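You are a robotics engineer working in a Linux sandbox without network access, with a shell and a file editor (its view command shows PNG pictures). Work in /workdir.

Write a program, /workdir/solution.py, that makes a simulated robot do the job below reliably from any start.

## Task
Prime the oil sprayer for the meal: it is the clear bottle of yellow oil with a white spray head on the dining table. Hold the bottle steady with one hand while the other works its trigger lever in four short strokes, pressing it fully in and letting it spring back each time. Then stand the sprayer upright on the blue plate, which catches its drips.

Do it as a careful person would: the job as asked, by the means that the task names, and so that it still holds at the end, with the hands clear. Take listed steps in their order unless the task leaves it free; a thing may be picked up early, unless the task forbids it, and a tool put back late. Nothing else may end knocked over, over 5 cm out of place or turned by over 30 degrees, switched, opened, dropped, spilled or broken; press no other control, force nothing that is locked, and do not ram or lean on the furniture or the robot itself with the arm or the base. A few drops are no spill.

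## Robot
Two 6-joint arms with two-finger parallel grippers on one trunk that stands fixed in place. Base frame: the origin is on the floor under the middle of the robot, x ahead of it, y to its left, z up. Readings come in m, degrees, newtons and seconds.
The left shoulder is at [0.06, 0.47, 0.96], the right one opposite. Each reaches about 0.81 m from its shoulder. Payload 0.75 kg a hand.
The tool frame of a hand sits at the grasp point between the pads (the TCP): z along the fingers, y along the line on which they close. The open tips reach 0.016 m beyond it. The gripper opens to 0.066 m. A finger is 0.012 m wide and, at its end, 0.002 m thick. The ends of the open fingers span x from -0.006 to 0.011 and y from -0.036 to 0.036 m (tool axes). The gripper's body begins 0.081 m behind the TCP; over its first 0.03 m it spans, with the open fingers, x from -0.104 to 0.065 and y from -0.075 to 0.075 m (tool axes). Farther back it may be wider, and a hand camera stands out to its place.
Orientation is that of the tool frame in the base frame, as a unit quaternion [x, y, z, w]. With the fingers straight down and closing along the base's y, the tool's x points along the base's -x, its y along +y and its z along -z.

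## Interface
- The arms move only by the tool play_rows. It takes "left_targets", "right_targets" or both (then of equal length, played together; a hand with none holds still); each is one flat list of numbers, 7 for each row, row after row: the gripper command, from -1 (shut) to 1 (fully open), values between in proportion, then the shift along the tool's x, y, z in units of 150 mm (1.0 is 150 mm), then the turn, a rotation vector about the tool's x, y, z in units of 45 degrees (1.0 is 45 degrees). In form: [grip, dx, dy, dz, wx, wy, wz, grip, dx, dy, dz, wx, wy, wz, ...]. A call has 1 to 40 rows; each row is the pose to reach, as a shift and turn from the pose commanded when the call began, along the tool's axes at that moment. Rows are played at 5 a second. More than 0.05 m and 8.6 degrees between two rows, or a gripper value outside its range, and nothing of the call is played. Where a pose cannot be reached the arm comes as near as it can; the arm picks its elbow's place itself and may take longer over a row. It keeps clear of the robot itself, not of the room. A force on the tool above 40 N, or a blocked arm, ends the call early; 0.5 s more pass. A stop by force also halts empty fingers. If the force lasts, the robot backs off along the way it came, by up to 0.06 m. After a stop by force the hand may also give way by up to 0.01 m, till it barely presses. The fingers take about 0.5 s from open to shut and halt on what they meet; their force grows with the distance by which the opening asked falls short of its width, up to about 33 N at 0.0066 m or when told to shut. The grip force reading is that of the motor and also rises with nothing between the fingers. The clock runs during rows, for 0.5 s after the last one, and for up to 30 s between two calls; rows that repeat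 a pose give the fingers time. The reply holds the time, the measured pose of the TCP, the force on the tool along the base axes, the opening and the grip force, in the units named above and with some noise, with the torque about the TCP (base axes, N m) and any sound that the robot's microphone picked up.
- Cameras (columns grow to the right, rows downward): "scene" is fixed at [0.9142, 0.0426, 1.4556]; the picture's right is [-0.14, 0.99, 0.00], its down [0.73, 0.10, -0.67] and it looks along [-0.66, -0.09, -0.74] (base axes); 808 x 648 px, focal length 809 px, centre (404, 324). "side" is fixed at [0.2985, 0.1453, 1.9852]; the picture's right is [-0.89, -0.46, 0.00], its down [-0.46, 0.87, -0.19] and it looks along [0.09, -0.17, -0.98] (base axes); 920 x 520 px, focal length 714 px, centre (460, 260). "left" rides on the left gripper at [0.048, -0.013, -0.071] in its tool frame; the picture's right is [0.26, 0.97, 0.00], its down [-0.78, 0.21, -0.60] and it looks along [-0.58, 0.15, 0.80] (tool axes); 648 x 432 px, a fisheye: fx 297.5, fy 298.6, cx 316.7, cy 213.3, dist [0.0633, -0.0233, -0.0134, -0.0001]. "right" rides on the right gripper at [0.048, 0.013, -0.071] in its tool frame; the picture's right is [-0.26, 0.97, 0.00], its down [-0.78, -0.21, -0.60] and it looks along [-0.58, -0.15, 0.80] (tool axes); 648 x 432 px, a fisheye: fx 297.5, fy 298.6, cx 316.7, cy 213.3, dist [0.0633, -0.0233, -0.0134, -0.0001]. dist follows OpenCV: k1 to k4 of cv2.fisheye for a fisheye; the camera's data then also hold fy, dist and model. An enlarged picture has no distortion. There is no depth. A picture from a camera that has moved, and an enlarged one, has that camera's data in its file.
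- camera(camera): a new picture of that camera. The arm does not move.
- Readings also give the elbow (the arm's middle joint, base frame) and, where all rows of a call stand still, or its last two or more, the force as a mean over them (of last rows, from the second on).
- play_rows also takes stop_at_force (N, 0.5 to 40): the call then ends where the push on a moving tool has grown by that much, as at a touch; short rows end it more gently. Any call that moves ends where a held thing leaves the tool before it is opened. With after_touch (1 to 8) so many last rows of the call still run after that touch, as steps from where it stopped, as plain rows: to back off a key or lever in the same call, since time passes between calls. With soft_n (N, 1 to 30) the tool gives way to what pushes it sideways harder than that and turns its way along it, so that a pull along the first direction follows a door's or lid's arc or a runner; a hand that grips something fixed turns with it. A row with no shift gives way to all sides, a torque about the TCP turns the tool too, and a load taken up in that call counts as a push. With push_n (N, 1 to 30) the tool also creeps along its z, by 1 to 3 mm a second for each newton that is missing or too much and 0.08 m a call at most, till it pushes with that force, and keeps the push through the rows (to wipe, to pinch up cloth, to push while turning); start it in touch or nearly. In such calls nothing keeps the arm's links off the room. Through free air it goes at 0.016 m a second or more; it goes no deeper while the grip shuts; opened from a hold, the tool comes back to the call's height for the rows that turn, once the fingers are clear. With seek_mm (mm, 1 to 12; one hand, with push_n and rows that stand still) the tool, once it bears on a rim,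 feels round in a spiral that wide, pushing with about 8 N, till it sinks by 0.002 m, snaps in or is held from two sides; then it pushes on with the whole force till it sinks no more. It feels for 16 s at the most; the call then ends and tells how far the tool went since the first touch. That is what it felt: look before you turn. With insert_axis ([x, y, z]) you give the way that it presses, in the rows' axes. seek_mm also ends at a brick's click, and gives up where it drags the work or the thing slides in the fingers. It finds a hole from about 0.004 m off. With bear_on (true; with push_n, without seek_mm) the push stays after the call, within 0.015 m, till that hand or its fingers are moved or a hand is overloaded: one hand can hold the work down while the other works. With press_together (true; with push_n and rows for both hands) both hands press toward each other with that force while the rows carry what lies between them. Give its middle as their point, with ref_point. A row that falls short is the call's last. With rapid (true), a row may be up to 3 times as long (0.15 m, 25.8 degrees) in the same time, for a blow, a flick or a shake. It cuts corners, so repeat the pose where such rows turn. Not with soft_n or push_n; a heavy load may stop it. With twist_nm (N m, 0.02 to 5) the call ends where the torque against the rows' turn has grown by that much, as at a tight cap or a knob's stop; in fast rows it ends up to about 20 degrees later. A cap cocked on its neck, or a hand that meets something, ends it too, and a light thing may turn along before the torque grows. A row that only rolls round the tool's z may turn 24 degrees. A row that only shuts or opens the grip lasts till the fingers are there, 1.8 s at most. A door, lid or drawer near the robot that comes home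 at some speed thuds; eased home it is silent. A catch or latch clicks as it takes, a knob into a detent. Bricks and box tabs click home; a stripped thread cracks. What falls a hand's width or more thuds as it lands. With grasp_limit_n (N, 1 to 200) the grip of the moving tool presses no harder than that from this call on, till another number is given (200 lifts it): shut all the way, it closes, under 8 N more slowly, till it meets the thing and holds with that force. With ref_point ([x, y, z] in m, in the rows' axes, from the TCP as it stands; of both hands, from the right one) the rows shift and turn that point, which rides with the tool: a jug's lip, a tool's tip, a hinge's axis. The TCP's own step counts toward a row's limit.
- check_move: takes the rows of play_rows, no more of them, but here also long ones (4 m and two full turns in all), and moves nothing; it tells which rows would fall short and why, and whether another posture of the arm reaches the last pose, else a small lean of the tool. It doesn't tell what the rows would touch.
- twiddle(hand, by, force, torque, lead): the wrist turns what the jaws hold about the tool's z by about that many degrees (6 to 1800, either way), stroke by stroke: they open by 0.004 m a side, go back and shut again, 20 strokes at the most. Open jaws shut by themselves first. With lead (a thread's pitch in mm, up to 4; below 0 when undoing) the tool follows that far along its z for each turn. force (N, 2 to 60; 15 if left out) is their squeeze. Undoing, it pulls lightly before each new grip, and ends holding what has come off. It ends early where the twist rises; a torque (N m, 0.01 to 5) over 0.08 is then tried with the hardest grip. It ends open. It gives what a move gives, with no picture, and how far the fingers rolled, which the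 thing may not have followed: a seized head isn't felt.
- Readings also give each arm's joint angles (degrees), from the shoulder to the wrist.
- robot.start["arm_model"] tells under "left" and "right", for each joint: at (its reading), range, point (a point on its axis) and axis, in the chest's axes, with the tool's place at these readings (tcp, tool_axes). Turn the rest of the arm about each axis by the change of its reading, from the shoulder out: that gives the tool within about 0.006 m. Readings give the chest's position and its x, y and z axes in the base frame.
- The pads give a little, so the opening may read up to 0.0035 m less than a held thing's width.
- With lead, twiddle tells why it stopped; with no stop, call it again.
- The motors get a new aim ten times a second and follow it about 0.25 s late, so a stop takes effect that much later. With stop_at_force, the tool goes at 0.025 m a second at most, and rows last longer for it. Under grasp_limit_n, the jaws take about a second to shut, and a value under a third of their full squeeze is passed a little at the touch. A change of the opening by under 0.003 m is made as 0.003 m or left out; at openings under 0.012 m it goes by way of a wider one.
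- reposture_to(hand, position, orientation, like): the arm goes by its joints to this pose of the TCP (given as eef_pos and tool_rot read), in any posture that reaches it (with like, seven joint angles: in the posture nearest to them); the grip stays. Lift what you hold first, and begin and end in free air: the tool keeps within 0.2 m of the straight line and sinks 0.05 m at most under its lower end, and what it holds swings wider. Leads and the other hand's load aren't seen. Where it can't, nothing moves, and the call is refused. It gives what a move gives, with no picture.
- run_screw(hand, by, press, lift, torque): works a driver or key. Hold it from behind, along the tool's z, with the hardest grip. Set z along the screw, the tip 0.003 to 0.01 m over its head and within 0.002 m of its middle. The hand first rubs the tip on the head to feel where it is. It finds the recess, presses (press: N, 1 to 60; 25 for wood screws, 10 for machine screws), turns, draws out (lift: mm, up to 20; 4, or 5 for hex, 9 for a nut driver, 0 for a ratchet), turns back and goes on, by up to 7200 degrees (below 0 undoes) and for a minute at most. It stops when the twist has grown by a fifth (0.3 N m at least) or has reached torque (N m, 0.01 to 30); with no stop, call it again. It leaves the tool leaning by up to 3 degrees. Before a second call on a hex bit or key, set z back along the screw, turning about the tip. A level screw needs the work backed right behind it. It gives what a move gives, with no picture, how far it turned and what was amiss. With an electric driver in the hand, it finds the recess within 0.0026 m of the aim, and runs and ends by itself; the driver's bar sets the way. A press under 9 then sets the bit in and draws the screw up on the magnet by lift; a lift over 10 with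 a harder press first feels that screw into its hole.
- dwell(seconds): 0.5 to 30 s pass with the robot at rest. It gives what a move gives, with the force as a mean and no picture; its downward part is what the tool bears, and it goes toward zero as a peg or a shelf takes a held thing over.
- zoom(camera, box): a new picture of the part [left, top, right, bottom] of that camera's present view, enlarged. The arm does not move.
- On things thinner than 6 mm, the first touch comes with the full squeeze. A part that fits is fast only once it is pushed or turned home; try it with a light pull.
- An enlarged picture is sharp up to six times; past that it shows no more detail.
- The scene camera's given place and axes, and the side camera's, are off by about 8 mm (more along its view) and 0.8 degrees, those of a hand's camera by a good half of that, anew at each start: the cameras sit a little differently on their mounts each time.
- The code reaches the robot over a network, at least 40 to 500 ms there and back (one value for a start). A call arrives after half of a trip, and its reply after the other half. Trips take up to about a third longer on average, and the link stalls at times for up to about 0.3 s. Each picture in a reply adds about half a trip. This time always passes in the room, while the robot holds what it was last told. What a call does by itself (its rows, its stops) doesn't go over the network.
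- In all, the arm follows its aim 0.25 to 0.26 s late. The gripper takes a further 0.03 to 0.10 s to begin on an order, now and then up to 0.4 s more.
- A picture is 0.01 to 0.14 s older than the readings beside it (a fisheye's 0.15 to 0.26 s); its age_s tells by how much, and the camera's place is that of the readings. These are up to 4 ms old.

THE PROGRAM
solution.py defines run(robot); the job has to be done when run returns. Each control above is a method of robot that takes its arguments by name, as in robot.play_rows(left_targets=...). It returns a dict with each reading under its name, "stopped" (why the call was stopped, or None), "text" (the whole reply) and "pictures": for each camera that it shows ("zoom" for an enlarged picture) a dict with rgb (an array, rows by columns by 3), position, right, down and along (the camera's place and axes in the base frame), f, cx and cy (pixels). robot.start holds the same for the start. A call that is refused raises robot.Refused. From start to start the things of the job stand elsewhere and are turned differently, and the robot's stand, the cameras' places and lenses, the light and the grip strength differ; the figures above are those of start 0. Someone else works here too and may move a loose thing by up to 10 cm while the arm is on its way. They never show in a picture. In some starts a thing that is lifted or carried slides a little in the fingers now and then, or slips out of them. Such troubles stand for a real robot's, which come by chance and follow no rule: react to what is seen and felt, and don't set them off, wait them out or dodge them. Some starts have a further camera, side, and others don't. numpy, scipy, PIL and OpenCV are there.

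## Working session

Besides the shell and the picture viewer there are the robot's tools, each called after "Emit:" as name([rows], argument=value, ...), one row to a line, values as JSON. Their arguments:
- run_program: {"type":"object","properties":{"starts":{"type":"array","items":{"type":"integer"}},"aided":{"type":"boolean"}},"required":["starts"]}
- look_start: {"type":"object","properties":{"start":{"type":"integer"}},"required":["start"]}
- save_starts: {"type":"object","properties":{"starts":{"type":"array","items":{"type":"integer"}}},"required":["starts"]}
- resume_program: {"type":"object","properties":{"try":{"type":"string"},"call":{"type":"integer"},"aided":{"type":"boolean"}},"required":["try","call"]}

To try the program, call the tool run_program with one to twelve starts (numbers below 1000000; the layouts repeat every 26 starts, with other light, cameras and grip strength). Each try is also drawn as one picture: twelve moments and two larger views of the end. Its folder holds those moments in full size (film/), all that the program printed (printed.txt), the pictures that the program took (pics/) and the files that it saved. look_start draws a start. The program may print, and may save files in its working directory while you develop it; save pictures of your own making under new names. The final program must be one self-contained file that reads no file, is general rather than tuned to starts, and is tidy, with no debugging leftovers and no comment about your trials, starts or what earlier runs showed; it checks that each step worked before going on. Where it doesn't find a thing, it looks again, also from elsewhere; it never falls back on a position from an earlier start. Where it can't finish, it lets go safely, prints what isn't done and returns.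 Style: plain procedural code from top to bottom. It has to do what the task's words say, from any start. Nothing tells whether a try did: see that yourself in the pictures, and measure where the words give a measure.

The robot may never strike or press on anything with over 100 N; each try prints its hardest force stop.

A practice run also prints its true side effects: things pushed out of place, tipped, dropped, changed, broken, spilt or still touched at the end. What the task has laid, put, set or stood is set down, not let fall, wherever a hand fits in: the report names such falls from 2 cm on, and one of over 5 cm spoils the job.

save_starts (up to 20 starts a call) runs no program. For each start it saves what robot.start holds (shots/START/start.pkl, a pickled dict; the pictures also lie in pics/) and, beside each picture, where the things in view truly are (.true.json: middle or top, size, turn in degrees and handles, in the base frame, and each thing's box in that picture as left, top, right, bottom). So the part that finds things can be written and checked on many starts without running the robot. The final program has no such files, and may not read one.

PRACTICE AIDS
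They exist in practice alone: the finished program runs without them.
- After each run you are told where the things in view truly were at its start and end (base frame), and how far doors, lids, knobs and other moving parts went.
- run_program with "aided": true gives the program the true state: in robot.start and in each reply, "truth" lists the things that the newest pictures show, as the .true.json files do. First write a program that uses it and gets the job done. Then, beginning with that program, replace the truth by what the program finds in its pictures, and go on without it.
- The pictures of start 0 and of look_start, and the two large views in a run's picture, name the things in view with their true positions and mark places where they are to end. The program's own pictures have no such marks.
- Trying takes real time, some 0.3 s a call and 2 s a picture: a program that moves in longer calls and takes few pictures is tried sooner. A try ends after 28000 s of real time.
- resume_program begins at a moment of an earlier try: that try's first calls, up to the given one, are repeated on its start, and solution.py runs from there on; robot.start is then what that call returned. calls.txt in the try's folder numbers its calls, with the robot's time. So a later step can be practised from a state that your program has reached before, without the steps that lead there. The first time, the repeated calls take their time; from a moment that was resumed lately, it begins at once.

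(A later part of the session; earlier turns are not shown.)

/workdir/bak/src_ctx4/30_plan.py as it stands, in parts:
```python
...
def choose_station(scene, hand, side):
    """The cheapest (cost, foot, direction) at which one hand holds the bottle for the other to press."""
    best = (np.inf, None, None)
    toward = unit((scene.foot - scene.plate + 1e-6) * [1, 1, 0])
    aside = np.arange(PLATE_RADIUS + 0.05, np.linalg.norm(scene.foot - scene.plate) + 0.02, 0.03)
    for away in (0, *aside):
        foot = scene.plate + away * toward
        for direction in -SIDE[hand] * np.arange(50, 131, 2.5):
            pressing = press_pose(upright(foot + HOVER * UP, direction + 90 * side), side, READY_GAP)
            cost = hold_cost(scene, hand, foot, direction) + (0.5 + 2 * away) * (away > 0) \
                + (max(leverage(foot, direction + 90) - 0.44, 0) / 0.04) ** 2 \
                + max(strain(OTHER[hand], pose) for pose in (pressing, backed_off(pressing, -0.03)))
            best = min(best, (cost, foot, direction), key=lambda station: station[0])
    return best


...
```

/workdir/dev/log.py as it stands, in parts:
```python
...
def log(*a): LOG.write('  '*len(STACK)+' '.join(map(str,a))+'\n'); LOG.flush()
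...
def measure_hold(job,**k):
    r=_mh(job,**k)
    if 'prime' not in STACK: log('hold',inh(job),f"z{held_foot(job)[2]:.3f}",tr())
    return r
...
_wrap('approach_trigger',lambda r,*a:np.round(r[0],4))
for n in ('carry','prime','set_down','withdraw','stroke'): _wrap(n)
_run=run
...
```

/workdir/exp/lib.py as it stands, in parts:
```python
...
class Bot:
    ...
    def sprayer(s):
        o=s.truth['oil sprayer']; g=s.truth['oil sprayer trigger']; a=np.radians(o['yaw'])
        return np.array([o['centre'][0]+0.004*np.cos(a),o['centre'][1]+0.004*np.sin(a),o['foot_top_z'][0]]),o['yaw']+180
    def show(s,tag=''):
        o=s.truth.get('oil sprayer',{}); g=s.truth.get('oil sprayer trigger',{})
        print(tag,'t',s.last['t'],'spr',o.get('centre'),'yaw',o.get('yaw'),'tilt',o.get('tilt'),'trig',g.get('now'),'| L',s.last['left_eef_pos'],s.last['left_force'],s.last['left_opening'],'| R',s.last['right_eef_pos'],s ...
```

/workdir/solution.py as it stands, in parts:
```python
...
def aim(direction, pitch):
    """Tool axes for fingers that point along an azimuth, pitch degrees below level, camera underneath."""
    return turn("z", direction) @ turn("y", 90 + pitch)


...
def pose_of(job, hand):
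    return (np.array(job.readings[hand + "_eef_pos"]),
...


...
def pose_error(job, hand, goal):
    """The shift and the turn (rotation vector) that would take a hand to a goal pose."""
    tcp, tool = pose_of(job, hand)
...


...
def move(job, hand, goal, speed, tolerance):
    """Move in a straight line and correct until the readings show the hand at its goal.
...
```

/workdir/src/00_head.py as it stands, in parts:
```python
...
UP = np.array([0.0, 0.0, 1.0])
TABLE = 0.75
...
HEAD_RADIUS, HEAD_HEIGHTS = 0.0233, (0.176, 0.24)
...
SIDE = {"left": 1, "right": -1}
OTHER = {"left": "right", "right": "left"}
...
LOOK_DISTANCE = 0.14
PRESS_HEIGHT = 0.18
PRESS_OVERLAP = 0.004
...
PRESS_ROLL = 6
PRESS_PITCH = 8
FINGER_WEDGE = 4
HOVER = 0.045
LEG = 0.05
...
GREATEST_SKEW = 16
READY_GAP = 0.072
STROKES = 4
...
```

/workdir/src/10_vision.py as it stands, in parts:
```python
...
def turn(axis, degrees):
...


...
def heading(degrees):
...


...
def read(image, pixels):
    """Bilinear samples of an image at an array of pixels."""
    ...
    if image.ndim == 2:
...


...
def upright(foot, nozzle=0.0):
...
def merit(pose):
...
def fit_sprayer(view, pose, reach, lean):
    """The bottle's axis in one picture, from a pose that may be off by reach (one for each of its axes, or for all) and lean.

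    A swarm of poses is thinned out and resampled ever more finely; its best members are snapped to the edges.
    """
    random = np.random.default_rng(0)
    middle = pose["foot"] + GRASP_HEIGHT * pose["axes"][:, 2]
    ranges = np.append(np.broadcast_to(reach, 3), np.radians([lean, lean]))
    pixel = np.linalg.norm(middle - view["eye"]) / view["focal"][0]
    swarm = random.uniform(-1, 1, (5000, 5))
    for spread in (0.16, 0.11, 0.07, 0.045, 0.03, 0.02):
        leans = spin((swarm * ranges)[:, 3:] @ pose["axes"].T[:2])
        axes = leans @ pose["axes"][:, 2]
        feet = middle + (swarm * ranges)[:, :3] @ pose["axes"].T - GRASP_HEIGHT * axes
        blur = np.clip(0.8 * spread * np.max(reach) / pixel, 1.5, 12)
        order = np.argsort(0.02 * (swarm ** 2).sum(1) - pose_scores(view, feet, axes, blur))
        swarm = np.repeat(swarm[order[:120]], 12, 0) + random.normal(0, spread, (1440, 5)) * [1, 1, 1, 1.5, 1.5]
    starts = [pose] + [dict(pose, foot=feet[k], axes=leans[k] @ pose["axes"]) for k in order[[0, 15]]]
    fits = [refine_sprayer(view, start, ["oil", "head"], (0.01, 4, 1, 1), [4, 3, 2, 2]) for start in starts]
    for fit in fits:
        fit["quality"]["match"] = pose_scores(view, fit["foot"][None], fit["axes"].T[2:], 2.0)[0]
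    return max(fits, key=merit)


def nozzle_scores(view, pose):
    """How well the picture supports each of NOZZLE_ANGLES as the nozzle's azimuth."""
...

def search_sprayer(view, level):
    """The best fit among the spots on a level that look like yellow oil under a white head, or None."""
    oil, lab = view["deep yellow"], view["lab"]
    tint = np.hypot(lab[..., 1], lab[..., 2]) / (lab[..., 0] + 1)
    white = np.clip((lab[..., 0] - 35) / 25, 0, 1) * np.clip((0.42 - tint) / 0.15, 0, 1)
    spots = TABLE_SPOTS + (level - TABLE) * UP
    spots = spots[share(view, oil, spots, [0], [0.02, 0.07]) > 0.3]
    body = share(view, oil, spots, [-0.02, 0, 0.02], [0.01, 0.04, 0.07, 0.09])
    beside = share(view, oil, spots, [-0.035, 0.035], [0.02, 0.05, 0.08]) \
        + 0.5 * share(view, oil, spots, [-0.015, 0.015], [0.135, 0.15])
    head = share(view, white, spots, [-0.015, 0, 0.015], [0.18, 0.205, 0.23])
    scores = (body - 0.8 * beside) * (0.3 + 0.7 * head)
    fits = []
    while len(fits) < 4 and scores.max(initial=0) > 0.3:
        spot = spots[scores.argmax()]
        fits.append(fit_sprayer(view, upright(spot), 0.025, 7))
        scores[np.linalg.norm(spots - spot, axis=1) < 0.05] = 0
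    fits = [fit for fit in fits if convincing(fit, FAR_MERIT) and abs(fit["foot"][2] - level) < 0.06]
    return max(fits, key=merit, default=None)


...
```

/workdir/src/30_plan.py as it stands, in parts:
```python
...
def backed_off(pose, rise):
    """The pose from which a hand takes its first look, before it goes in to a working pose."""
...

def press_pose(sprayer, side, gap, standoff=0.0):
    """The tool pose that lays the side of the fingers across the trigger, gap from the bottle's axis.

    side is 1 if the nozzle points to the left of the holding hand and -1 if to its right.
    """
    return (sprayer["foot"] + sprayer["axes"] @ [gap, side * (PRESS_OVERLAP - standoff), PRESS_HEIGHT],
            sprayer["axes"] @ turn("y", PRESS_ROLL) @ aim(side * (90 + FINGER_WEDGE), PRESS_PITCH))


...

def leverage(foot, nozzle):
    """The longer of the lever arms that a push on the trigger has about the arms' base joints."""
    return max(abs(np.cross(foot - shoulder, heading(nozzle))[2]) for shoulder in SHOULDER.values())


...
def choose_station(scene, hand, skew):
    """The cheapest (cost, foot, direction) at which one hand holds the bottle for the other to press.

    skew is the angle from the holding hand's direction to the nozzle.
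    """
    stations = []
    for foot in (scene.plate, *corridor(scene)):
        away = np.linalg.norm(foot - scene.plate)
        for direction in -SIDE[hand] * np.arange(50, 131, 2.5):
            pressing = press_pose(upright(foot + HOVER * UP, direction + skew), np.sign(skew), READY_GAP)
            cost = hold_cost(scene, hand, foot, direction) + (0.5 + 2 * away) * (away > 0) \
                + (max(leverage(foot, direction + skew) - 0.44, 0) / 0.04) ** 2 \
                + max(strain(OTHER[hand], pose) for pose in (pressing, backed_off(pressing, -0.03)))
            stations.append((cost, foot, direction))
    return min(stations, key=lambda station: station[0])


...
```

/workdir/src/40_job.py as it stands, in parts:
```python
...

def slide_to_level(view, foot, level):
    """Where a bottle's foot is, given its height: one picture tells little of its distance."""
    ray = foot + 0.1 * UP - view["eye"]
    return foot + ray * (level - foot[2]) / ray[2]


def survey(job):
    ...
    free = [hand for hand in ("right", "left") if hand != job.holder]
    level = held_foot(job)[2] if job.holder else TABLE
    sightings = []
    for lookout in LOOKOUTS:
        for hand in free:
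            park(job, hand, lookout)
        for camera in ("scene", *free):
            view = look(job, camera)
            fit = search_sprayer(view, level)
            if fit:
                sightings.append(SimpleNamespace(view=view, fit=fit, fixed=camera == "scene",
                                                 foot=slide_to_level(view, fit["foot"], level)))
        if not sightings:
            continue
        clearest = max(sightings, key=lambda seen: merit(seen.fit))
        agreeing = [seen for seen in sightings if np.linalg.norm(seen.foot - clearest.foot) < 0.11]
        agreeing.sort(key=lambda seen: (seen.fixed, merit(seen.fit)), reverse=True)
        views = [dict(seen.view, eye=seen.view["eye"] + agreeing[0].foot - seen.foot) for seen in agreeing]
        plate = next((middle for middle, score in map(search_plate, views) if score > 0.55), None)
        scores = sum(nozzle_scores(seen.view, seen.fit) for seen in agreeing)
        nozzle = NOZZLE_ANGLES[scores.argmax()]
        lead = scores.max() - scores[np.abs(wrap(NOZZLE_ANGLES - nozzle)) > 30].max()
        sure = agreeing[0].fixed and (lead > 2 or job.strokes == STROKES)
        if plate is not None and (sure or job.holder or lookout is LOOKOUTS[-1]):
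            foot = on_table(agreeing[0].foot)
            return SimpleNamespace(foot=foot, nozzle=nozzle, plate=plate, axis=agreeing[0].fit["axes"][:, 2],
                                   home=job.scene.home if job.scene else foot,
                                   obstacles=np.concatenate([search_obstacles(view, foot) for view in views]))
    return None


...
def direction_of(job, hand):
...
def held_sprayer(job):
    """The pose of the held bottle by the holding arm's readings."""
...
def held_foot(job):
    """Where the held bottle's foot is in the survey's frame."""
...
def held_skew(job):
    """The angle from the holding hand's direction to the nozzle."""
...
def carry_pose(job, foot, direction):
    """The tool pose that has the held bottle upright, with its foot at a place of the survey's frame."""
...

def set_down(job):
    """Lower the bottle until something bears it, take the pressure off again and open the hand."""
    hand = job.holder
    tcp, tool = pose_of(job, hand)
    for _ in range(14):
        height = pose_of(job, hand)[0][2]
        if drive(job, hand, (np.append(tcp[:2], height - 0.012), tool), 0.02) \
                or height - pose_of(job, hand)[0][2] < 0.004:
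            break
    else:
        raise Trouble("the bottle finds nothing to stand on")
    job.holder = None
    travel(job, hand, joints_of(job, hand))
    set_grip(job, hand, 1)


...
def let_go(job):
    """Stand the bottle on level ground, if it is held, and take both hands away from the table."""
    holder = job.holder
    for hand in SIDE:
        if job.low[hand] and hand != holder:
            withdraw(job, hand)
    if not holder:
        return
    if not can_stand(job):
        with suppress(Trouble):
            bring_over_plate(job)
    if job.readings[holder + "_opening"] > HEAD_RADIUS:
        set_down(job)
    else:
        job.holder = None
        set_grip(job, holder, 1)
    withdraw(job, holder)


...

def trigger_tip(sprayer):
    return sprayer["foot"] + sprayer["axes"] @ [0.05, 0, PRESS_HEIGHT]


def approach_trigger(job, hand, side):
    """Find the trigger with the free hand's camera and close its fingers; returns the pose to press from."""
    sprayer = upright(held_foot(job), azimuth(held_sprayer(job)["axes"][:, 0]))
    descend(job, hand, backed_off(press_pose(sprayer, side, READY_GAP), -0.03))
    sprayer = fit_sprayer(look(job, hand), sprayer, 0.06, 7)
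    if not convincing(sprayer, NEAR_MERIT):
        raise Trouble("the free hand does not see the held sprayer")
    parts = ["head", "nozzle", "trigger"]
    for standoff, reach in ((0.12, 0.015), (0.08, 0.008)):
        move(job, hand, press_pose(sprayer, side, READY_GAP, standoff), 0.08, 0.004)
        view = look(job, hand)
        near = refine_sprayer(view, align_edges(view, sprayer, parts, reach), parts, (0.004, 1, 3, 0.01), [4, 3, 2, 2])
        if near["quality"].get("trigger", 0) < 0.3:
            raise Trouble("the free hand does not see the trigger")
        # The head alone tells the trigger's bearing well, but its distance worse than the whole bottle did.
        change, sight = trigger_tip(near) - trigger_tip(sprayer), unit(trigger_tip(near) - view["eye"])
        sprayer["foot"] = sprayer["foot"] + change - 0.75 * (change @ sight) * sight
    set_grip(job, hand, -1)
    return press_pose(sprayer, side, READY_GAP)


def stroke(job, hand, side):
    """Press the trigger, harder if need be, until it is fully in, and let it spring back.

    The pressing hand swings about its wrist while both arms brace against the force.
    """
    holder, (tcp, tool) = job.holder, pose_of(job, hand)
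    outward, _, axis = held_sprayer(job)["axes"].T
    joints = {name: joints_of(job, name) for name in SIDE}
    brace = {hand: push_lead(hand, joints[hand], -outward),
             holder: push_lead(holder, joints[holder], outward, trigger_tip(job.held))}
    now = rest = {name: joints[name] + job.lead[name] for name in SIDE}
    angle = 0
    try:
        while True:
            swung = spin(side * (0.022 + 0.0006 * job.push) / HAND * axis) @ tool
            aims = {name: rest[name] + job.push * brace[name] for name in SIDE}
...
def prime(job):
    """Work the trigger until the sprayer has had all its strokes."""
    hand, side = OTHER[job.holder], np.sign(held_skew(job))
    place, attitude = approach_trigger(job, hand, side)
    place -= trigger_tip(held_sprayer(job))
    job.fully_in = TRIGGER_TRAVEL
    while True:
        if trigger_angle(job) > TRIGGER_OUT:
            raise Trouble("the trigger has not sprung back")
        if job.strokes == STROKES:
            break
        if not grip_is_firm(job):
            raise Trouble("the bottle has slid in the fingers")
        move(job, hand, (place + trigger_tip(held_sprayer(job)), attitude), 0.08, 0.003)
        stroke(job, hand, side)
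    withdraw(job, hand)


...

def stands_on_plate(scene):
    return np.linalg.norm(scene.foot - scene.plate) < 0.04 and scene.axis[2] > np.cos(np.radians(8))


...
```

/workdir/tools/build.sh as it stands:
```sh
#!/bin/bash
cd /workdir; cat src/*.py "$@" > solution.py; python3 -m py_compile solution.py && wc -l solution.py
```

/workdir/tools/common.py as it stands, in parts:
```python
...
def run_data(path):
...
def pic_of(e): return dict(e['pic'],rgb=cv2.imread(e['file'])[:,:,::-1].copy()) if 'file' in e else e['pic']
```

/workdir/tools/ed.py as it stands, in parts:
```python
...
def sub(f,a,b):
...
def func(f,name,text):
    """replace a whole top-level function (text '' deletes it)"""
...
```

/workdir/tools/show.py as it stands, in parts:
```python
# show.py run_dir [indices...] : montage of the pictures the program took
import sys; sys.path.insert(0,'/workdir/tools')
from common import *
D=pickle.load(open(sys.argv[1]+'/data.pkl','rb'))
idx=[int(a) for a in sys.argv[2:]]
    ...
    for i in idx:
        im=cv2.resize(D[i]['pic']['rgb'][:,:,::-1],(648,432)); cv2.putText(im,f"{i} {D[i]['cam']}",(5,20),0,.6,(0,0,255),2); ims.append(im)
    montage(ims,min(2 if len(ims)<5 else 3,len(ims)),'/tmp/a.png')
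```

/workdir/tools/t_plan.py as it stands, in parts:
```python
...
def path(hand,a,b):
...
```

```bash
cd /workdir; cat > /tmp/e.py <<'EOF'
import sys; sys.path.insert(0,'/workdir/tools')
from ed import *
J='40_job.py'; P='30_plan.py'; V='10_vision.py'
func(P,'press_pose','''
def press_pose(sprayer, skew, standoff=0.0):
    """The tool pose that has the side of the fingers ready before the trigger, or a place short of it.

    skew is the angle from the holding hand's direction to the nozzle. Whatever it is, the two hands face
    each other, so that the push goes straight onto a holding finger and does not tip the bottle between the pads.
    """
    side = np.sign(skew)
    axes = sprayer["axes"] @ turn("z", 90 * side - skew)
    return (trigger_tip(sprayer) + axes @ [READY_GAP, side * (PRESS_OVERLAP - standoff), 0],
            axes @ turn("y", PRESS_ROLL) @ aim(side * (90 + FINGER_WEDGE), PRESS_PITCH))
''')
sub(P,'def press_pose(','''def trigger_tip(sprayer):
    return sprayer["foot"] + sprayer["axes"] @ PRESS_POINT


def press_pose(''')
func(J,'trigger_tip','')
sub(P,'press_pose(upright(foot + HOVER * UP, direction + skew), np.sign(skew), READY_GAP)','press_pose(upright(foot + HOVER * UP, direction + skew), skew)')
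sub(P,'leverage(foot, direction + skew)','leverage(foot, direction + 90)')
sub(P,'''def leverage(foot, nozzle):
    """The longer of the lever arms that a push on the trigger has about the arms' base joints."""
    return max(abs(np.cross(foot - shoulder, heading(nozzle))[2])''','''def leverage(foot, direction):
    """The longer of the lever arms that a push in a direction has about the arms' base joints."""
    return max(abs(np.cross(foot - shoulder, heading(direction))[2])''')
sub('00_head.py','PRESS_HEIGHT = 0.18','PRESS_POINT = np.array([0.05, 0.0, 0.18])')
sub('00_head.py','READY_GAP = 0.072','READY_GAP = 0.022')
sub('00_head.py','FINGER_WEDGE = 4','FINGER_WEDGE = 2')
sub('00_head.py','HOVER = 0.045','HOVER = 0.038')
sub(J,'def approach_trigger(job, hand, side):','def approach_trigger(job, hand, skew):')
sub(J,'backed_off(press_pose(sprayer, side, READY_GAP), -0.03)','backed_off(press_pose(sprayer, skew), -0.03)')
sub(J,'press_pose(sprayer, side, READY_GAP, standoff)','press_pose(sprayer, skew, standoff)')
sub(J,'return press_pose(sprayer, side, READY_GAP)','return press_pose(sprayer, skew)')
sub(J,'''    outward, _, axis = held_sprayer(job)["axes"].T
''','''    outward, axis = side * pose_of(job, holder)[1][:, 1], held_sprayer(job)["axes"][:, 2]
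''')
sub(J,'''    hand, side = OTHER[job.holder], np.sign(held_skew(job))
    place, attitude = approach_trigger(job, hand, side)''','''    hand, skew = OTHER[job.holder], held_skew(job)
    place, attitude = approach_trigger(job, hand, skew)''')
sub(J,'        stroke(job, hand, side)\n','        stroke(job, hand, np.sign(skew))\n')
func(J,'slide_to_level','''
def slide_to_level(view, foot, level):
    """Where a bottle's foot is, given its height: one picture tells little of its distance."""
    ray = foot - view["eye"]
    return foot + ray * (level - foot[2]) / ray[2]
''')
sub(J,'''            return SimpleNamespace(foot=foot, nozzle=nozzle, plate=plate, axis=agreeing[0].fit["axes"][:, 2],
                                   home=job.scene.home if job.scene else foot,
''','''            return SimpleNamespace(foot=foot, nozzle=nozzle, plate=plate, home=job.scene.home if job.scene else foot,
''')
func(J,'stands_on_plate','')
sub(J,'stands_on_plate(scene):','np.linalg.norm(scene.foot - scene.plate) < 0.04:')
sub(J,'fit = search_sprayer(view, level)','fit = search_sprayer(view, level, 2 + 5 * (camera in SIDE) + 3 * bool(job.holder))')
sub(V,'def search_sprayer(view, level):','def search_sprayer(view, level, lean):')
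sub(V,'upright(spot), 0.025, 7)','upright(spot), 0.025, lean)')
sub(V,'''(0.01, 4, 1, 1), [4, 3, 2, 2]) for start in starts]''','''(0.01, min(lean / 2, 4), 1, 1), [4, 3, 2, 2]) for start in starts]''')
sub(V,'''    return max(fits, key=merit)


def nozzle''','''    return max(fits, key=lambda fit: merit(fit) + 0.1 * (fit is fits[0]))


def nozzle''')
sub(J,'''    if job.readings[holder + "_opening"] > HEAD_RADIUS:
        set_down(job)''','''    if job.readings[holder + "_opening"] > HEAD_RADIUS:
        with suppress(Trouble):
            straighten(job)
        set_down(job)''')
sub(J,'def set_down(job):','''def straighten(job):
    """Turn the hand so that a bottle that has tipped between the pads hangs upright again."""
    hand = job.holder
    for _ in range(3):
        measure_hold(job)
        foot = held_foot(job)
        goal = carry_pose(job, np.append(foot[:2], max(foot[2], TABLE + 0.02)), direction_of(job, hand))
        if np.linalg.norm(pose_error(job, hand, goal)[1]) < np.radians(4):
            return
        move(job, hand, goal, 0.04, 0.005)


def set_down(job):''')
sub(J,'''    """Lower the bottle until something bears it, take''','''    """Lower the bottle in short steps until something bears it, take''')
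s=open('/workdir/dev/log.py').read()
s=s.replace("'set_down','withdraw'","'set_down','straighten','withdraw'")
open('/workdir/dev/log.py','w').write(s)
s=open('/workdir/tools/show.py').read()
s=s.replace("D=pickle.load(open(sys.argv[1]+'/data.pkl','rb'))","D=run_data(sys.argv[1])").replace("D[i]['pic']['rgb']","pic_of(D[i])['rgb']")
open('/workdir/tools/show.py','w').write(s)
EOF
python /tmp/e.py; tools/build.sh dev/log.py; python -m pyflakes solution.py 2>/dev/null | head
```

```text
1312 solution.py
```

Emit:
run_program(starts=[12,24,13,1,2,3], aided=true)

```text
start 12: the program ran to its end; ended at 870 s after 431 calls; force stops 2, the hardest at 40 N; side effects: none; picture: runs/027_start12/film.png
truly, at the start (base frame, m): oil sprayer middle [0.594, -0.167, 0.87], turned -135.0 degrees; oil sprayer trigger middle [0.62, -0.14, 0.943], turned to -0.0 degrees (shut 0.0, open 20.0); side plate middle [0.51, 0.07, 0.761], turned 90.0 degrees; mug middle [0.624, -0.367, 0.798], turned -110.0 degrees
truly, at the end (base frame, m): oil sprayer middle [0.514, 0.041, 0.875], turned -2.0 degrees; oil sprayer trigger middle [0.476, 0.042, 0.948], turned to -0.0 degrees (shut 0.0, open 20.0); side plate middle [0.51, 0.07, 0.761], turned 90.0 degrees
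truly, parts that move: oil sprayer trigger turns from 0 (shut) to 20 (open) degrees: -0 at the start, -0 to -0 on the way, -0 at the end
Starting again: a move of the right hand was stopped: stopped in row 9 (right hand): the held thing left the tool; the commanded pose is now the measured one
Starting again: the sprayer is not where it was
Starting again: the bottle has slid in the fingers
Starting again: the bottle has slid in the fingers
Starting again: a move of the right hand was stopped: stopped in row 7 (right hand): the held thing left the tool; the commanded pose is now the measured one
Starting again: the bottle is not seen between the fingers
Starting again: the bottle has slid in the fingers
Starting again: a move of the right hand was stopped: stopped in row 6 (right hand): the held thing left the tool; the commanded pose is now the measured one
Starting again: the bottle is not seen between the fingers
Starting again: the sprayer is not where it was
Starting again: the bottle is not seen between the fingers
Starting again: the sprayer is not where it was
Starting again: a move of the right hand was stopped: stopped in row 4 (right hand): the force on the tool passed its limit at 40 N (the readings are from after the stop); the commanded pose is now the measured one
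Not done: 4 of 4 strokes are missing, and the sprayer is not seen standing on the blue plate.

start 24: the program ran to its end; ended at 249 s after 162 calls; force stops 0; side effects: none; picture: runs/027_start24/film.png
truly, at the start (base frame, m): oil sprayer middle [0.519, -0.131, 0.87], turned -95.0 degrees; oil sprayer trigger middle [0.523, -0.093, 0.943], turned to -0.0 degrees (shut 0.0, open 20.0); side plate middle [0.51, 0.07, 0.761], turned 90.0 degrees
truly, at the end (base frame, m): oil sprayer middle [0.508, 0.082, 0.875], turned -26.0 degrees; oil sprayer trigger middle [0.475, 0.099, 0.948], turned to -0.0 degrees (shut 0.0, open 20.0); side plate middle [0.51, 0.07, 0.761], turned 90.0 degrees; mug middle [0.624, -0.367, 0.798], turned -110.0 degrees
truly, parts that move: oil sprayer trigger turns from 0 (shut) to 20 (open) degrees: -0 at the start, -0 to 20 on the way, -0 at the end
Starting again: the trigger does not go fully in
The sprayer is primed and stands on the blue plate.

start 13: the program ran to its end; ended at 438 s after 223 calls; force stops 0; side effects: none; picture: runs/027_start13/film.png
truly, at the start (base frame, m): oil sprayer middle [0.514, -0.031, 0.87], turned 62.0 degrees; oil sprayer trigger middle [0.497, -0.064, 0.943], turned to -0.0 degrees (shut 0.0, open 20.0); side plate middle [0.49, 0.236, 0.761], turned -7.0 degrees; mug middle [0.624, -0.167, 0.798], turned -110.0 degrees
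truly, at the end (base frame, m): oil sprayer middle [0.482, 0.241, 0.875], turned 0.0 degrees; oil sprayer trigger middle [0.444, 0.241, 0.948], turned to -0.0 degrees (shut 0.0, open 20.0); side plate middle [0.49, 0.236, 0.761], turned -7.0 degrees
truly, parts that move: oil sprayer trigger turns from 0 (shut) to 20 (open) degrees: -0 at the start, -0 to 20 on the way, -0 at the end
Starting again: the trigger has not sprung back
Starting again: the trigger has not sprung back
The sprayer is primed and stands on the blue plate.

start 1: the program ran to its end; ended at 137 s after 91 calls; force stops 1, the hardest at 45 N; side effects: oil sprayer tipped; oil sprayer was dropped, not set down; oil sprayer was not pressed home; oil sprayer was let fall 37 cm into its place; picture: runs/027_start1/film.png
truly, at the start (base frame, m): oil sprayer middle [0.343, -0.22, 0.87], turned 175.0 degrees; oil sprayer trigger middle [0.38, -0.224, 0.943], turned to -0.0 degrees (shut 0.0, open 20.0); side plate middle [0.544, 0.019, 0.761], turned 130.0 degrees; mug middle [0.323, -0.418, 0.798], turned -155.0 degrees
truly, at the end (base frame, m): oil sprayer middle [0.485, -0.153, 0.778], turned -138.0 degrees; oil sprayer trigger middle [0.46, -0.077, 0.759], turned to -0.0 degrees (shut 0.0, open 20.0); side plate middle [0.549, 0.015, 0.761], turned 125.0 degrees; mug middle [0.307, -0.429, 0.798], turned -171.0 degrees; tea jug middle [0.653, -0.378, 0.807], turned -115.0 degrees
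truly, parts that move: oil sprayer trigger turns from 0 (shut) to 20 (open) degrees: -0 at the start, -0 to 1.2 on the way, -0 at the end
Starting again: the right arm was stopped on its way: stopped (right hand): the force on the tool passed its limit at 45 N (the readings are from after the stop); the commanded pose is now the measured one
Not done: 4 of 4 strokes are missing, and the sprayer is not seen standing on the blue plate.

start 2: the program ran to its end; ended at 197 s after 125 calls; force stops 0; side effects: oil sprayer was not pressed home; picture: runs/027_start2/film.png
truly, at the start (base frame, m): oil sprayer middle [0.59, -0.208, 0.87], turned 71.0 degrees; oil sprayer trigger middle [0.578, -0.243, 0.943], turned to -0.0 degrees (shut 0.0, open 20.0); side plate middle [0.509, 0.045, 0.761], turned -89.0 degrees; mug middle [0.624, -0.367, 0.798], turned -110.0 degrees
truly, at the end (base frame, m): oil sprayer middle [0.513, 0.039, 0.875], turned -21.0 degrees; oil sprayer trigger middle [0.478, 0.053, 0.948], turned to -0.0 degrees (shut 0.0, open 20.0); side plate middle [0.509, 0.045, 0.761], turned -89.0 degrees
truly, parts that move: oil sprayer trigger turns from 0 (shut) to 20 (open) degrees: -0 at the start, -0 to 20 on the way, -0 at the end
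The sprayer is primed and stands on the blue plate.

start 3: the program ran to its end; ended at 184 s after 91 calls; force stops 0; side effects: none; picture: runs/027_start3/film.png
truly, at the start (base frame, m): oil sprayer middle [0.635, -0.182, 0.87], turned -91.0 degrees; oil sprayer trigger middle [0.636, -0.145, 0.943], turned to -0.0 degrees (shut 0.0, open 20.0); side plate middle [0.494, 0.074, 0.761], turned -5.0 degrees; mug middle [0.624, -0.317, 0.798], turned -110.0 degrees
truly, at the end (base frame, m): oil sprayer middle [0.493, 0.074, 0.875], turned -28.0 degrees; oil sprayer trigger middle [0.46, 0.092, 0.948], turned to -0.0 degrees (shut 0.0, open 20.0); side plate middle [0.494, 0.074, 0.761], turned -5.0 degrees
truly, parts that move: oil sprayer trigger turns from 0 (shut) to 20 (open) degrees: -0 at the start, -0 to 20 on the way, -0 at the end
The sprayer is primed and stands on the blue plate.
```

```bash
cd /workdir; python tools/st.py 027_start2 027_start3 027_start24 027_start13 | cut -c1-150; grep -v "search_" runs/027_start1/log.txt | head -50 | cut -c1-220
```

```text
== 027_start2
  true -0.0  seen 1.0    tilt 1 z 0.789 grip -1.1  0.2 -1.2 ax 0.4 -15. nz 100.6 [37] push 8.0 F [2.0, 4.0] o0.0573
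  true 18.7  seen 17.75  tilt 1 z 0.790 grip -1.2  0.1 -1.1 ax 0.3 -14.3 nz 101.0 [38] push 8.0 F [5.0, 17.0] o0.0573
  true 20.0  seen 20.25  tilt 1 z 0.790 grip -1.2  0.1 -1.  ax 0.3 -14. nz 101.1 [39] push 10.0 F [10.0, 13.0] o0.0573
  true -0.0  seen 2.0    tilt 0 z 0.789 grip -1.2  0.1 -1.1 ax 0.2 -14.6 nz 101.1 [40] push 10.0 F [11.0, 4.0] o0.0573
  true 19.6  seen 18.0   tilt 1 z 0.791 grip -1.2  0.1 -1.  ax 0.2 -14.3 nz 101.3 [41] push 10.0 F [11.0, 17.0] o0.0573
  true 20.0  seen 20.25  tilt 1 z 0.791 grip -1.2  0.1 -1.  ax 0.1 -14. nz 101.6 [42] push 12.0 F [12.0, 16.0] o0.0573
  true -0.0  seen 1.75   tilt 0 z 0.790 grip -1.2  0.1 -1.  ax 0.1 -14.2 nz 101.4 [43] push 12.0 F [6.0, 6.0] o0.0573
  true 20.0  seen 20.25  tilt 1 z 0.792 grip -1.3  0.1 -1.  ax 0. -13.6 nz 101.6 [44] push 12.0 F [16.0, 18.0] o0.0573
  true -0.0  seen 1.75   tilt 1 z 0.791 grip -1.2  0.1 -1.1 ax -0.1 -14.5 nz 101.6 [45] push 12.0 F [6.0, 6.0] o0.0573
  true 20.0  seen 20.25  tilt 1 z 0.791 grip -1.3 -0.  -1.1 ax -0.2 -13.7 nz 101.7 [46] push 12.0 F [8.0, 23.0] o0.0573
  true -0.0  seen 1.5    tilt 1 z 0.790 grip -1.3  0.  -1.  ax -0.3 -13.8 nz 101.4 [47] push 12.0 F [4.0, 5.0] o0.0573
   PRINT The sprayer is primed and stands on the blue plate.
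== 027_start3
  true -0.0  seen 2.25   tilt 3 z 0.780 grip  3.4  0.2 -4.  ax -0.8 -16.2 nz 92.7 [17] push 8.0 F [1.0, 4.0] o0.056
  true 20.0  seen 20.75  tilt 3 z 0.781 grip  3.3  0.1 -4.  ax -0.9 -16.2 nz 92.7 [18] push 8.0 F [7.0, 7.0] o0.056
  true -0.0  seen 3.5    tilt 2 z 0.781 grip  3.4  0.2 -4.  ax -0.9 -16.4 nz 92.6 [19] push 8.0 F [13.0, 13.0] o0.056
  true 20.0  seen 20.75  tilt 3 z 0.783 grip  3.3  0.1 -4.  ax -0.9 -16.5 nz 92.4 [20] push 8.0 F [12.0, 14.0] o0.056
  true -0.0  seen 4.0    tilt 2 z 0.782 grip  5.2  0.  -5.1 ax -1.3 -18.4 nz 91.6 [21] push 8.0 F [8.0, 6.0] o0.0554
  true 20.0  seen 20.5   tilt 3 z 0.782 grip  5.2  0.  -5.2 ax -1.3 -18.4 nz 91.3 [22] push 8.0 F [7.0, 11.0] o0.0554
  true -0.0  seen 3.75   tilt 2 z 0.781 grip  5.2  0.1 -5.2 ax -1.3 -18.4 nz 90.7 [23] push 8.0 F [9.0, 3.0] o0.0554
  true 20.0  seen 20.5   tilt 3 z 0.782 grip  5.3 -0.  -5.3 ax -1.4 -18.2 nz 90.5 [24] push 8.0 F [7.0, 9.0] o0.0554
  true -0.0  seen 3.75   tilt 2 z 0.781 grip  5.3  0.1 -5.3 ax -1.3 -18.3 nz 90.5 [25] push 8.0 F [13.0, 4.0] o0.0554
   PRINT The sprayer is primed and stands on the blue plate.
== 027_start24
  true -0.0  seen 0.75   tilt 3 z 0.778 grip -2.9  0.1 -0.9 ax -0.4 -15.4 nz 91.0 [18] push 8.0 F [5.0, 4.0] o0.0572
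  true -0.0  seen 0.75   tilt 3 z 0.777 grip -3.   0.1 -0.8 ax -0.4 -15.4 nz 91.3 [19] push 8.0 F [6.0, 5.0] o0.0572
  true -0.0  seen 1.5    tilt 3 z 0.778 grip -2.9  0.1 -0.9 ax -0.4 -15.4 nz 91.3 [20] push 12.5 F [13.0, 11.0] o0.0572
   PRINT Starting again: the trigger does not go fully in
  true -0.0  seen 0.75   tilt 0 z 0.790 grip -0.7  0.1  0.5 ax 0.2 -14.6 nz 88.4 [39] push 8.0 F [9.0, 4.0] o0.0574
  true 6.6   seen 8.25   tilt 0 z 0.792 grip -0.8  0.1  0.5 ax 0.2 -14.5 nz 88.5 [40] push 8.0 F [5.0, 14.0] o0.0574
  true 8.4   seen 9.75   tilt 0 z 0.792 grip -0.8  0.1  0.5 ax 0.2 -14.4 nz 88.8 [41] push 10.8 F [10.0, 15.0] o0.0574
  true 11.6  seen 12.75  tilt 0 z 0.792 grip -0.8  0.1  0.6 ax 0.2 -14.1 nz 88.7 [42] push 14.1 F [8.0, 17.0] o0.0574
  true 14.8  seen 15.0   tilt 1 z 0.792 grip -1.  -0.1  0.4 ax -0.5 -14. nz 88.6 [43] push 17.2 F [11.0, 22.0] o0.0576
  true 17.7  seen 17.75  tilt 2 z 0.792 grip -1.3 -0.1  0.3 ax -1.1 -13.8 nz 88.8 [44] push 19.8 F [28.0, 24.0] o0.0576
  true 20.0  seen 20.5   tilt 3 z 0.792 grip -1.8 -0.3 -0.  ax -2.1 -13.7 nz 89.8 [45] push 21.8 F [21.0, 29.0] o0.0576
  true -0.0  seen 2.5    tilt 2 z 0.790 grip -1.8 -0.3 -0.1 ax -2.4 -14.3 nz 90.7 [46] push 21.8 F [16.0, 4.0] o0.0576
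  true 20.0  seen 20.75  tilt 3 z 0.793 grip -1.8 -0.3 -0.1 ax -2.5 -13.9 nz 91.0 [47] push 21.8 F [27.0, 28.0] o0.0576
  true -0.0  seen 2.5    tilt 3 z 0.790 grip -2.  -0.4 -0.3 ax -2.9 -14.5 nz 91.4 [48] push 21.8 F [8.0, 7.0] o0.0576
  true 20.0  seen 20.75  tilt 4 z 0.792 grip -2.  -0.4 -0.2 ax -3.1 -12.9 nz 91.4 [49] push 21.8 F [26.0, 22.0] o0.0578
  true -0.0  seen 3.25   tilt 3 z 0.790 grip -2.1 -0.4 -0.3 ax -3.3 -13.4 nz 91.2 [50] push 21.8 F [15.0, 5.0] o0.0578
  true 20.0  seen 20.5   tilt 4 z 0.793 grip -2.  -0.4 -0.2 ax -3.5 -12.2 nz 91.3 [51] push 21.8 F [18.0, 27.0] o0.0578
  true -0.0  seen 3.0    tilt 3 z 0.790 grip -2.  -0.4 -0.4 ax -3.5 -13.6 nz 91.2 [52] push 21.8 F [6.0, 9.0] o0.0578
   PRINT The sprayer is primed and stands on the blue plate.
== 027_start13
  true -0.0  seen 8.0    tilt 1 z 0.788 grip -1.1  0.4 -0.6 ax 0.5 -17.1 nz -92.4 [23] push 8.0 F [6.0, 3.0] o0.0581
   PRINT Starting again: the trigger has not sprung back
  true -0.0  seen 1.0    tilt 1 z 0.792 grip -0.3  0.1 -1.3 ax -0.3 -16.4 nz -87.8 [44] push 8.0 F [6.0, 3.0] o0.0576
  true 10.8  seen 12.0   tilt 0 z 0.793 grip -0.3  0.1 -1.2 ax -0.3 -15.3 nz -88.5 [45] push 8.0 F [16.0, 7.0] o0.0576
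  true 12.3  seen 13.75  tilt 0 z 0.792 grip -0.4  0.2 -1.1 ax -0.2 -15.2 nz -89.3 [46] push 10.0 F [13.0, 8.0] o0.0576
  true 15.1  seen 14.5   tilt 0 z 0.793 grip -0.2  0.2 -0.3 ax -0.1 -13.9 nz -89.0 [47] push 12.0 F [12.0, 14.0] o0.0576
  true 17.3  seen 16.5   tilt 1 z 0.793 grip -0.1  0.2 -0.4 ax -0.1 -13.7 nz -88.8 [48] push 14.0 F [18.0, 20.0] o0.0576
  true 20.0  seen 19.5   tilt 1 z 0.794 grip -0.1  0.2 -0.4 ax -0.1 -13.5 nz -88.5 [49] push 16.0 F [23.0, 17.0] o0.0576
  true 20.0  seen 19.5   tilt 1 z 0.794 grip -0.4  0.3 -0.7 ax 0.5 -13.4 nz -88.2 [50] push 18.0 F [17.0, 21.0] o0.0576
  true -0.0  seen -4.0   tilt 1 z 0.792 grip -0.3  0.1 -0.3 ax 0.7 -14.7 nz -89.1 [51] push 18.0 F [4.0, 12.0] o0.0575
  true 20.0  seen 19.5   tilt 1 z 0.794 grip -0.5  0.4 -0.8 ax 1.1 -14.2 nz -89.0 [52] push 18.0 F [22.0, 23.0] o0.0576
  true -0.0  seen 6.75   tilt 2 z 0.792 grip -0.2  1.  -0.4 ax 2.1 -15. nz -89.3 [53] push 18.0 F [4.0, 14.0] o0.0575
   PRINT Starting again: the trigger has not sprung back
  true -0.0  seen 0.25   tilt 1 z 0.788 grip -2.3 -0.1 -0.6 ax -0.4 -16.4 nz -90.6 [74] push 18.0 F [5.0, 2.0] o0.0581
  true 20.0  seen 20.0   tilt 3 z 0.788 grip -1.   0.7 -1.9 ax 0.4 -12.5 nz -90.6 [75] push 18.0 F [24.0, 16.0] o0.0583
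  true 20.0  seen 20.0   tilt 4 z 0.789 grip -3.   0.3 -0.2 ax 1.4 -13.6 nz -90.8 [76] push 20.0 F [23.0, 29.0] o0.0581
  true -0.0  seen -4.0   tilt 3 z 0.789 grip -2.8  0.5 -0.5 ax 2.1 -14.8 nz -89.9 [77] push 20.0 F [5.0, 4.0] o0.0581
  true 20.0  seen 19.25  tilt 3 z 0.791 grip -3.2  0.6 -0.7 ax 2.6 -14.7 nz -89.9 [78] push 20.0 F [27.0, 19.0] o0.0583
  true 20.0  seen 19.5   tilt 4 z 0.791 grip -3.4  0.7 -1.  ax 3.1 -14.8 nz -90.1 [79] push 22.0 F [21.0, 18.0] o0.0583
  true -0.0  seen -3.75  tilt 4 z 0.790 grip -3.5  0.7 -1.  ax 3.4 -14.8 nz -90.0 [80] push 22.0 F [6.0, 11.0] o0.0581
   PRINT The sprayer is primed and stands on the blue plate.
>survey #0
  travel r [ 0.297 -0.283  1.187] F[ 8  8 10] o0.0659 err [-3.8 -1.8  5.3] q[39.9, -18.9, 0.0, 86.9, -2.6, 93.1, 10.1] t2.0
  travel l [0.299 0.283 1.188] F[ 7 -8  8] o0.0659 err [-2.6  1.5  6.5] q[40.2, -18.6, 0.0, 86.5, -3.1, 93.1, 10.5] t3.7
<survey foot [ 0.347 -0.211  0.75 ] nz -4 plate [0.552 0.026 0.75 ] obst 33 [true (0.339,-0.220,0.750) nz -5 tilt 0 trig -0.0]
plan_grasp namespace(hand='right', grasp=(130), foot=array([ 0.44736158, -0.09504049,  0.75      ]), direction=(0), final=False, cost=(6.441545439231257))
>grasp #5 right 130
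  travel r [ 0.492 -0.316  1.017] F[-19   1  -5] o0.0659 err [ 2.  -0.   0.6] q[2.3, 27.6, 0.0, 71.0, -136.3, -98.7, 41.2] t12.5
  travel r [ 0.44  -0.32   0.882] F[1 0 3] o0.0659 err [ 2.6 -1.1 -0.2] q[2.2, 40.5, 0.0, 83.0, -136.6, -99.0, 41.5] t13.6
  fit [3] foot [ 0.3393 -0.2083  0.7748] lean [-0.3 -5.3] nz -4.0 q [0.85, 0.42, 1.61]
  drive r [ 0.388 -0.278  0.882] F[-6 -1 -1] o0.0659 err [-2.   1.4  0.7] [-0.1  0.4 -0.1] t17.9 [true (0.339,-0.220,0.750) nz -5 tilt 0 trig -0.0]
  fit [4] foot [ 0.351  -0.2114  0.7723] lean [-0.9 -5.3] nz -4.1 q [0.78, 0.43, 1.47]
  drive r [ 0.368 -0.247  0.882] F[ 2 -1 -2] o0.0659 err [-2.5  0.3  0.4] [0.3 0.3 0.1] t20.8 [true (0.339,-0.220,0.750) nz -5 tilt 0 trig -0.0]
  fit [5] foot [ 0.3487 -0.2104  0.7692] lean [-0.4 -5.5] nz -4.1 q [0.72, 0.38, 1.33]
  drive r [ 0.347 -0.221  0.881] F[ 6  1 -4] o0.0659 err [-1.2  0.2  0.2] [-0.2  0.3  0.1] t23.9 [true (0.339,-0.220,0.750) nz -5 tilt 0 trig -0.0]
  fit [6] foot [ 0.3461 -0.2105  0.7664] lean [ 0.2 -5.4] nz -4.0 q [0.68, 0.35, 1.24]
  set_grip r [ 0.347 -0.221  0.881] F[-5 -1  0] o0.0573 [true (0.340,-0.220,0.750) nz -5 tilt 0 trig -0.0]
  fit [7] foot [ 0.3462 -0.2098  0.7667] lean [ 0.5 -5.7] nz -3.9 q [0.64, 0.38, 1.28]
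  hold grip point in tool [ 2.8 -0.2  0.2] axis [-55.2  -0.2 -15.4] nozzle -54.7 z0.750 [true (0.340,-0.220,0.750) nz -5 tilt 0 trig -0.0]
<grasp grip point in tool [ 2.8 -0.2  0.2] axis [-55.2  -0.2 -15.4] nozzle -54.7 shift [-0.001  0.001  0.016] [true (0.340,-0.220,0.750) nz -5 tilt 0 trig -0.0]
>carry #16 [ 0.447 -0.095  0.75 ] 0
  drive r [ 0.344 -0.221  0.919] F[-7 -2 -7] o0.0573 err [-1.5 -0.9  0.1] [-0.2 -0.2 -0.2] t29.3 [true (0.338,-0.220,0.787) nz -7 tilt 1 trig -0.0]
  fit [8] foot [ 0.3446 -0.2106  0.8046] lean [ 0.2 -5.6] nz 75.5 q [0.66, 0.36, 1.22]
  hold grip point in tool [ 2.7 -0.2 -0. ] axis [-55.   -0.2 -15.9] nozzle -54.8 z0.788 [true (0.338,-0.220,0.787) nz -7 tilt 1 trig -0.0]
  drive r [ 0.36  -0.196  0.922] F[ 0  0 -5] o0.0573 err [-1.1  0.3  3.8] [ 0.4 -0.2  0.3] t34.3 [true (0.349,-0.190,0.790) nz -31 tilt 2 trig -0.0]
  fit [9] foot [ 0.3654 -0.1859  0.8082] lean [-2.3 -5.2] nz 50.0 q [0.63, 0.51, 1.2]
  hold grip point in tool [ 2.6 -0.3  0.2] axis [-55.1  -0.2 -15.7] nozzle -54.7 z0.792 [true (0.349,-0.190,0.790) nz -31 tilt 2 trig -0.0]
  drive r [ 0.38  -0.168  0.921] F[ 1 -2 -6] o0.0573 err [1.8 1.8 2.4] [ 0.3 -0.3  0.1] t39.6 [true (0.364,-0.156,0.791) nz -57 tilt 3 trig -0.0]
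  fit [10] foot [ 0.3887 -0.1611  0.8071] lean [-4.5 -3.9] nz 23.9 q [0.66, 0.4, 1.08]
  hold grip point in tool [ 2.4 -0.3  0.1] axis [-55.1  -0.2 -15.9] nozzle -54.7 z0.791 [true (0.364,-0.156,0.791) nz -57 tilt 3 trig -0.0]
  drive r [ 0.397 -0.14   0.924] F[ 0  1 -3] o0.0573 err [0.9 3.  5.3] [ 0.6 -0.5 -0. ] t44.6 [true (0.379,-0.119,0.799) nz -82 tilt 4 trig -0.0]
  drive r [ 0.395 -0.143  0.916] F[-4 -2 -4] o0.0573 err [-1.1 -0.6 -2.3] [-0.4  0.4 -0.2] t46.4 [true (0.377,-0.122,0.791) nz -82 tilt 4 trig -0.0]
  fit [11] foot [ 0.4041 -0.1434  0.8013] lean [-4.7  0.2] nz -2.2 q [0.63, 0.6, 1.21]
  hold grip point in tool [2.8 0.1 0.9] axis [-55.3   0.3 -14.9] nozzle -54.7 z0.785 [true (0.377,-0.122,0.792) nz -82 tilt 4 trig -0.0]
  drive r [ 0.414 -0.115  0.918] F[ 1 -2 -7] o0.0573 err [-1.2  0.3 -1.3] [ 0.2  0.2 -0. ] t51.5 [true (0.400,-0.086,0.798) nz -107 tilt 5 trig -0.0]
  fit [12] foot [ 0.4254 -0.1164  0.803 ] lean [-5.4  0.8] nz -28.0 q [0.61, 0.71, 1.17]
  hold grip point in tool [2.8 0.2 1. ] axis [-55.2   0.3 -15.2] nozzle -54.8 z0.787 [true (0.400,-0.085,0.798) nz -107 tilt 5 trig -0.0]
  drive r [ 0.436 -0.086  0.918] F[ 3  6 -5] o0.0573 err [-1.3  2.  -0.8] [0.  0.1 0.7] t56.7 [true (0.428,-0.053,0.805) nz -133 tilt 7 trig -0.0]
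  fit [13] foot [ 0.4453 -0.0919  0.8039] lean [-4.4  2.8] nz -53.1 q [0.46, 0.58, 1.1]
  hold grip point in tool [ 2.6 -0.3  0.9] axis [-55.2  -0.1 -15.3] nozzle -54.7 z0.787 [true (0.428,-0.053,0.805) nz -133 tilt 7 trig -0.0]
>survey #29
<survey foot [ 0.43  -0.058  0.75 ] nz -132 plate [0.552 0.026 0.75 ] obst 45 [true (0.428,-0.053,0.805) nz -133 tilt 7 trig -0.0]
>straighten #31
  fit [16] foot [ 0.4453 -0.092   0.8039] lean [-4.4  2.8] nz -53.0 q [0.46, 0.59, 1.11]
  hold grip point in tool [ 2.6 -0.4  0.9] axis [-55.2  -0.1 -15.3] nozzle -54.7 z0.788 [true (0.428,-0.053,0.805) nz -133 tilt 7 trig -0.0]
>set_down #32
  drive r [ 0.436 -0.086  0.907] F[ 0 -1 -4] o0.0573 err [-0.5 -0.   0.7] [ 0.   0.1 -0.6] t62.0 [true (0.428,-0.053,0.793) nz -133 tilt 7 trig -0.0]
  drive r [ 0.435 -0.085  0.895] F[-1 -4 -3] o0.0573 err [-0.9  0.8  0.1] [ 0.1 -0.2  0.1] t64.2 [true (0.428,-0.052,0.781) nz -132 tilt 7 trig -0.0]
  drive r [ 0.436 -0.084  0.883] F[ 0 -2 -3] o0.0573 err [-0.3  1.8  0.2] [-0.  -0.1  0.4] t66.4 [true (0.428,-0.051,0.769) nz -132 tilt 7 trig -0.0]
  drive r [ 0.437 -0.084  0.879] F[ 0 -2  1] o0.0573 err [0.6 2.4 7.6] [ 0.5 -0.6  0.3] t68.7 [true (0.429,-0.050,0.764) nz -132 tilt 7 trig -0.0]
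  drive r [ 0.436 -0.085  0.874] F[-3 -6  2] o0.0573 err [0.1 1.2 7.6] [ 0.6 -0.6 -0.2] t71.1 [true (0.428,-0.051,0.760) nz -133 tilt 6 trig -0.0]
```

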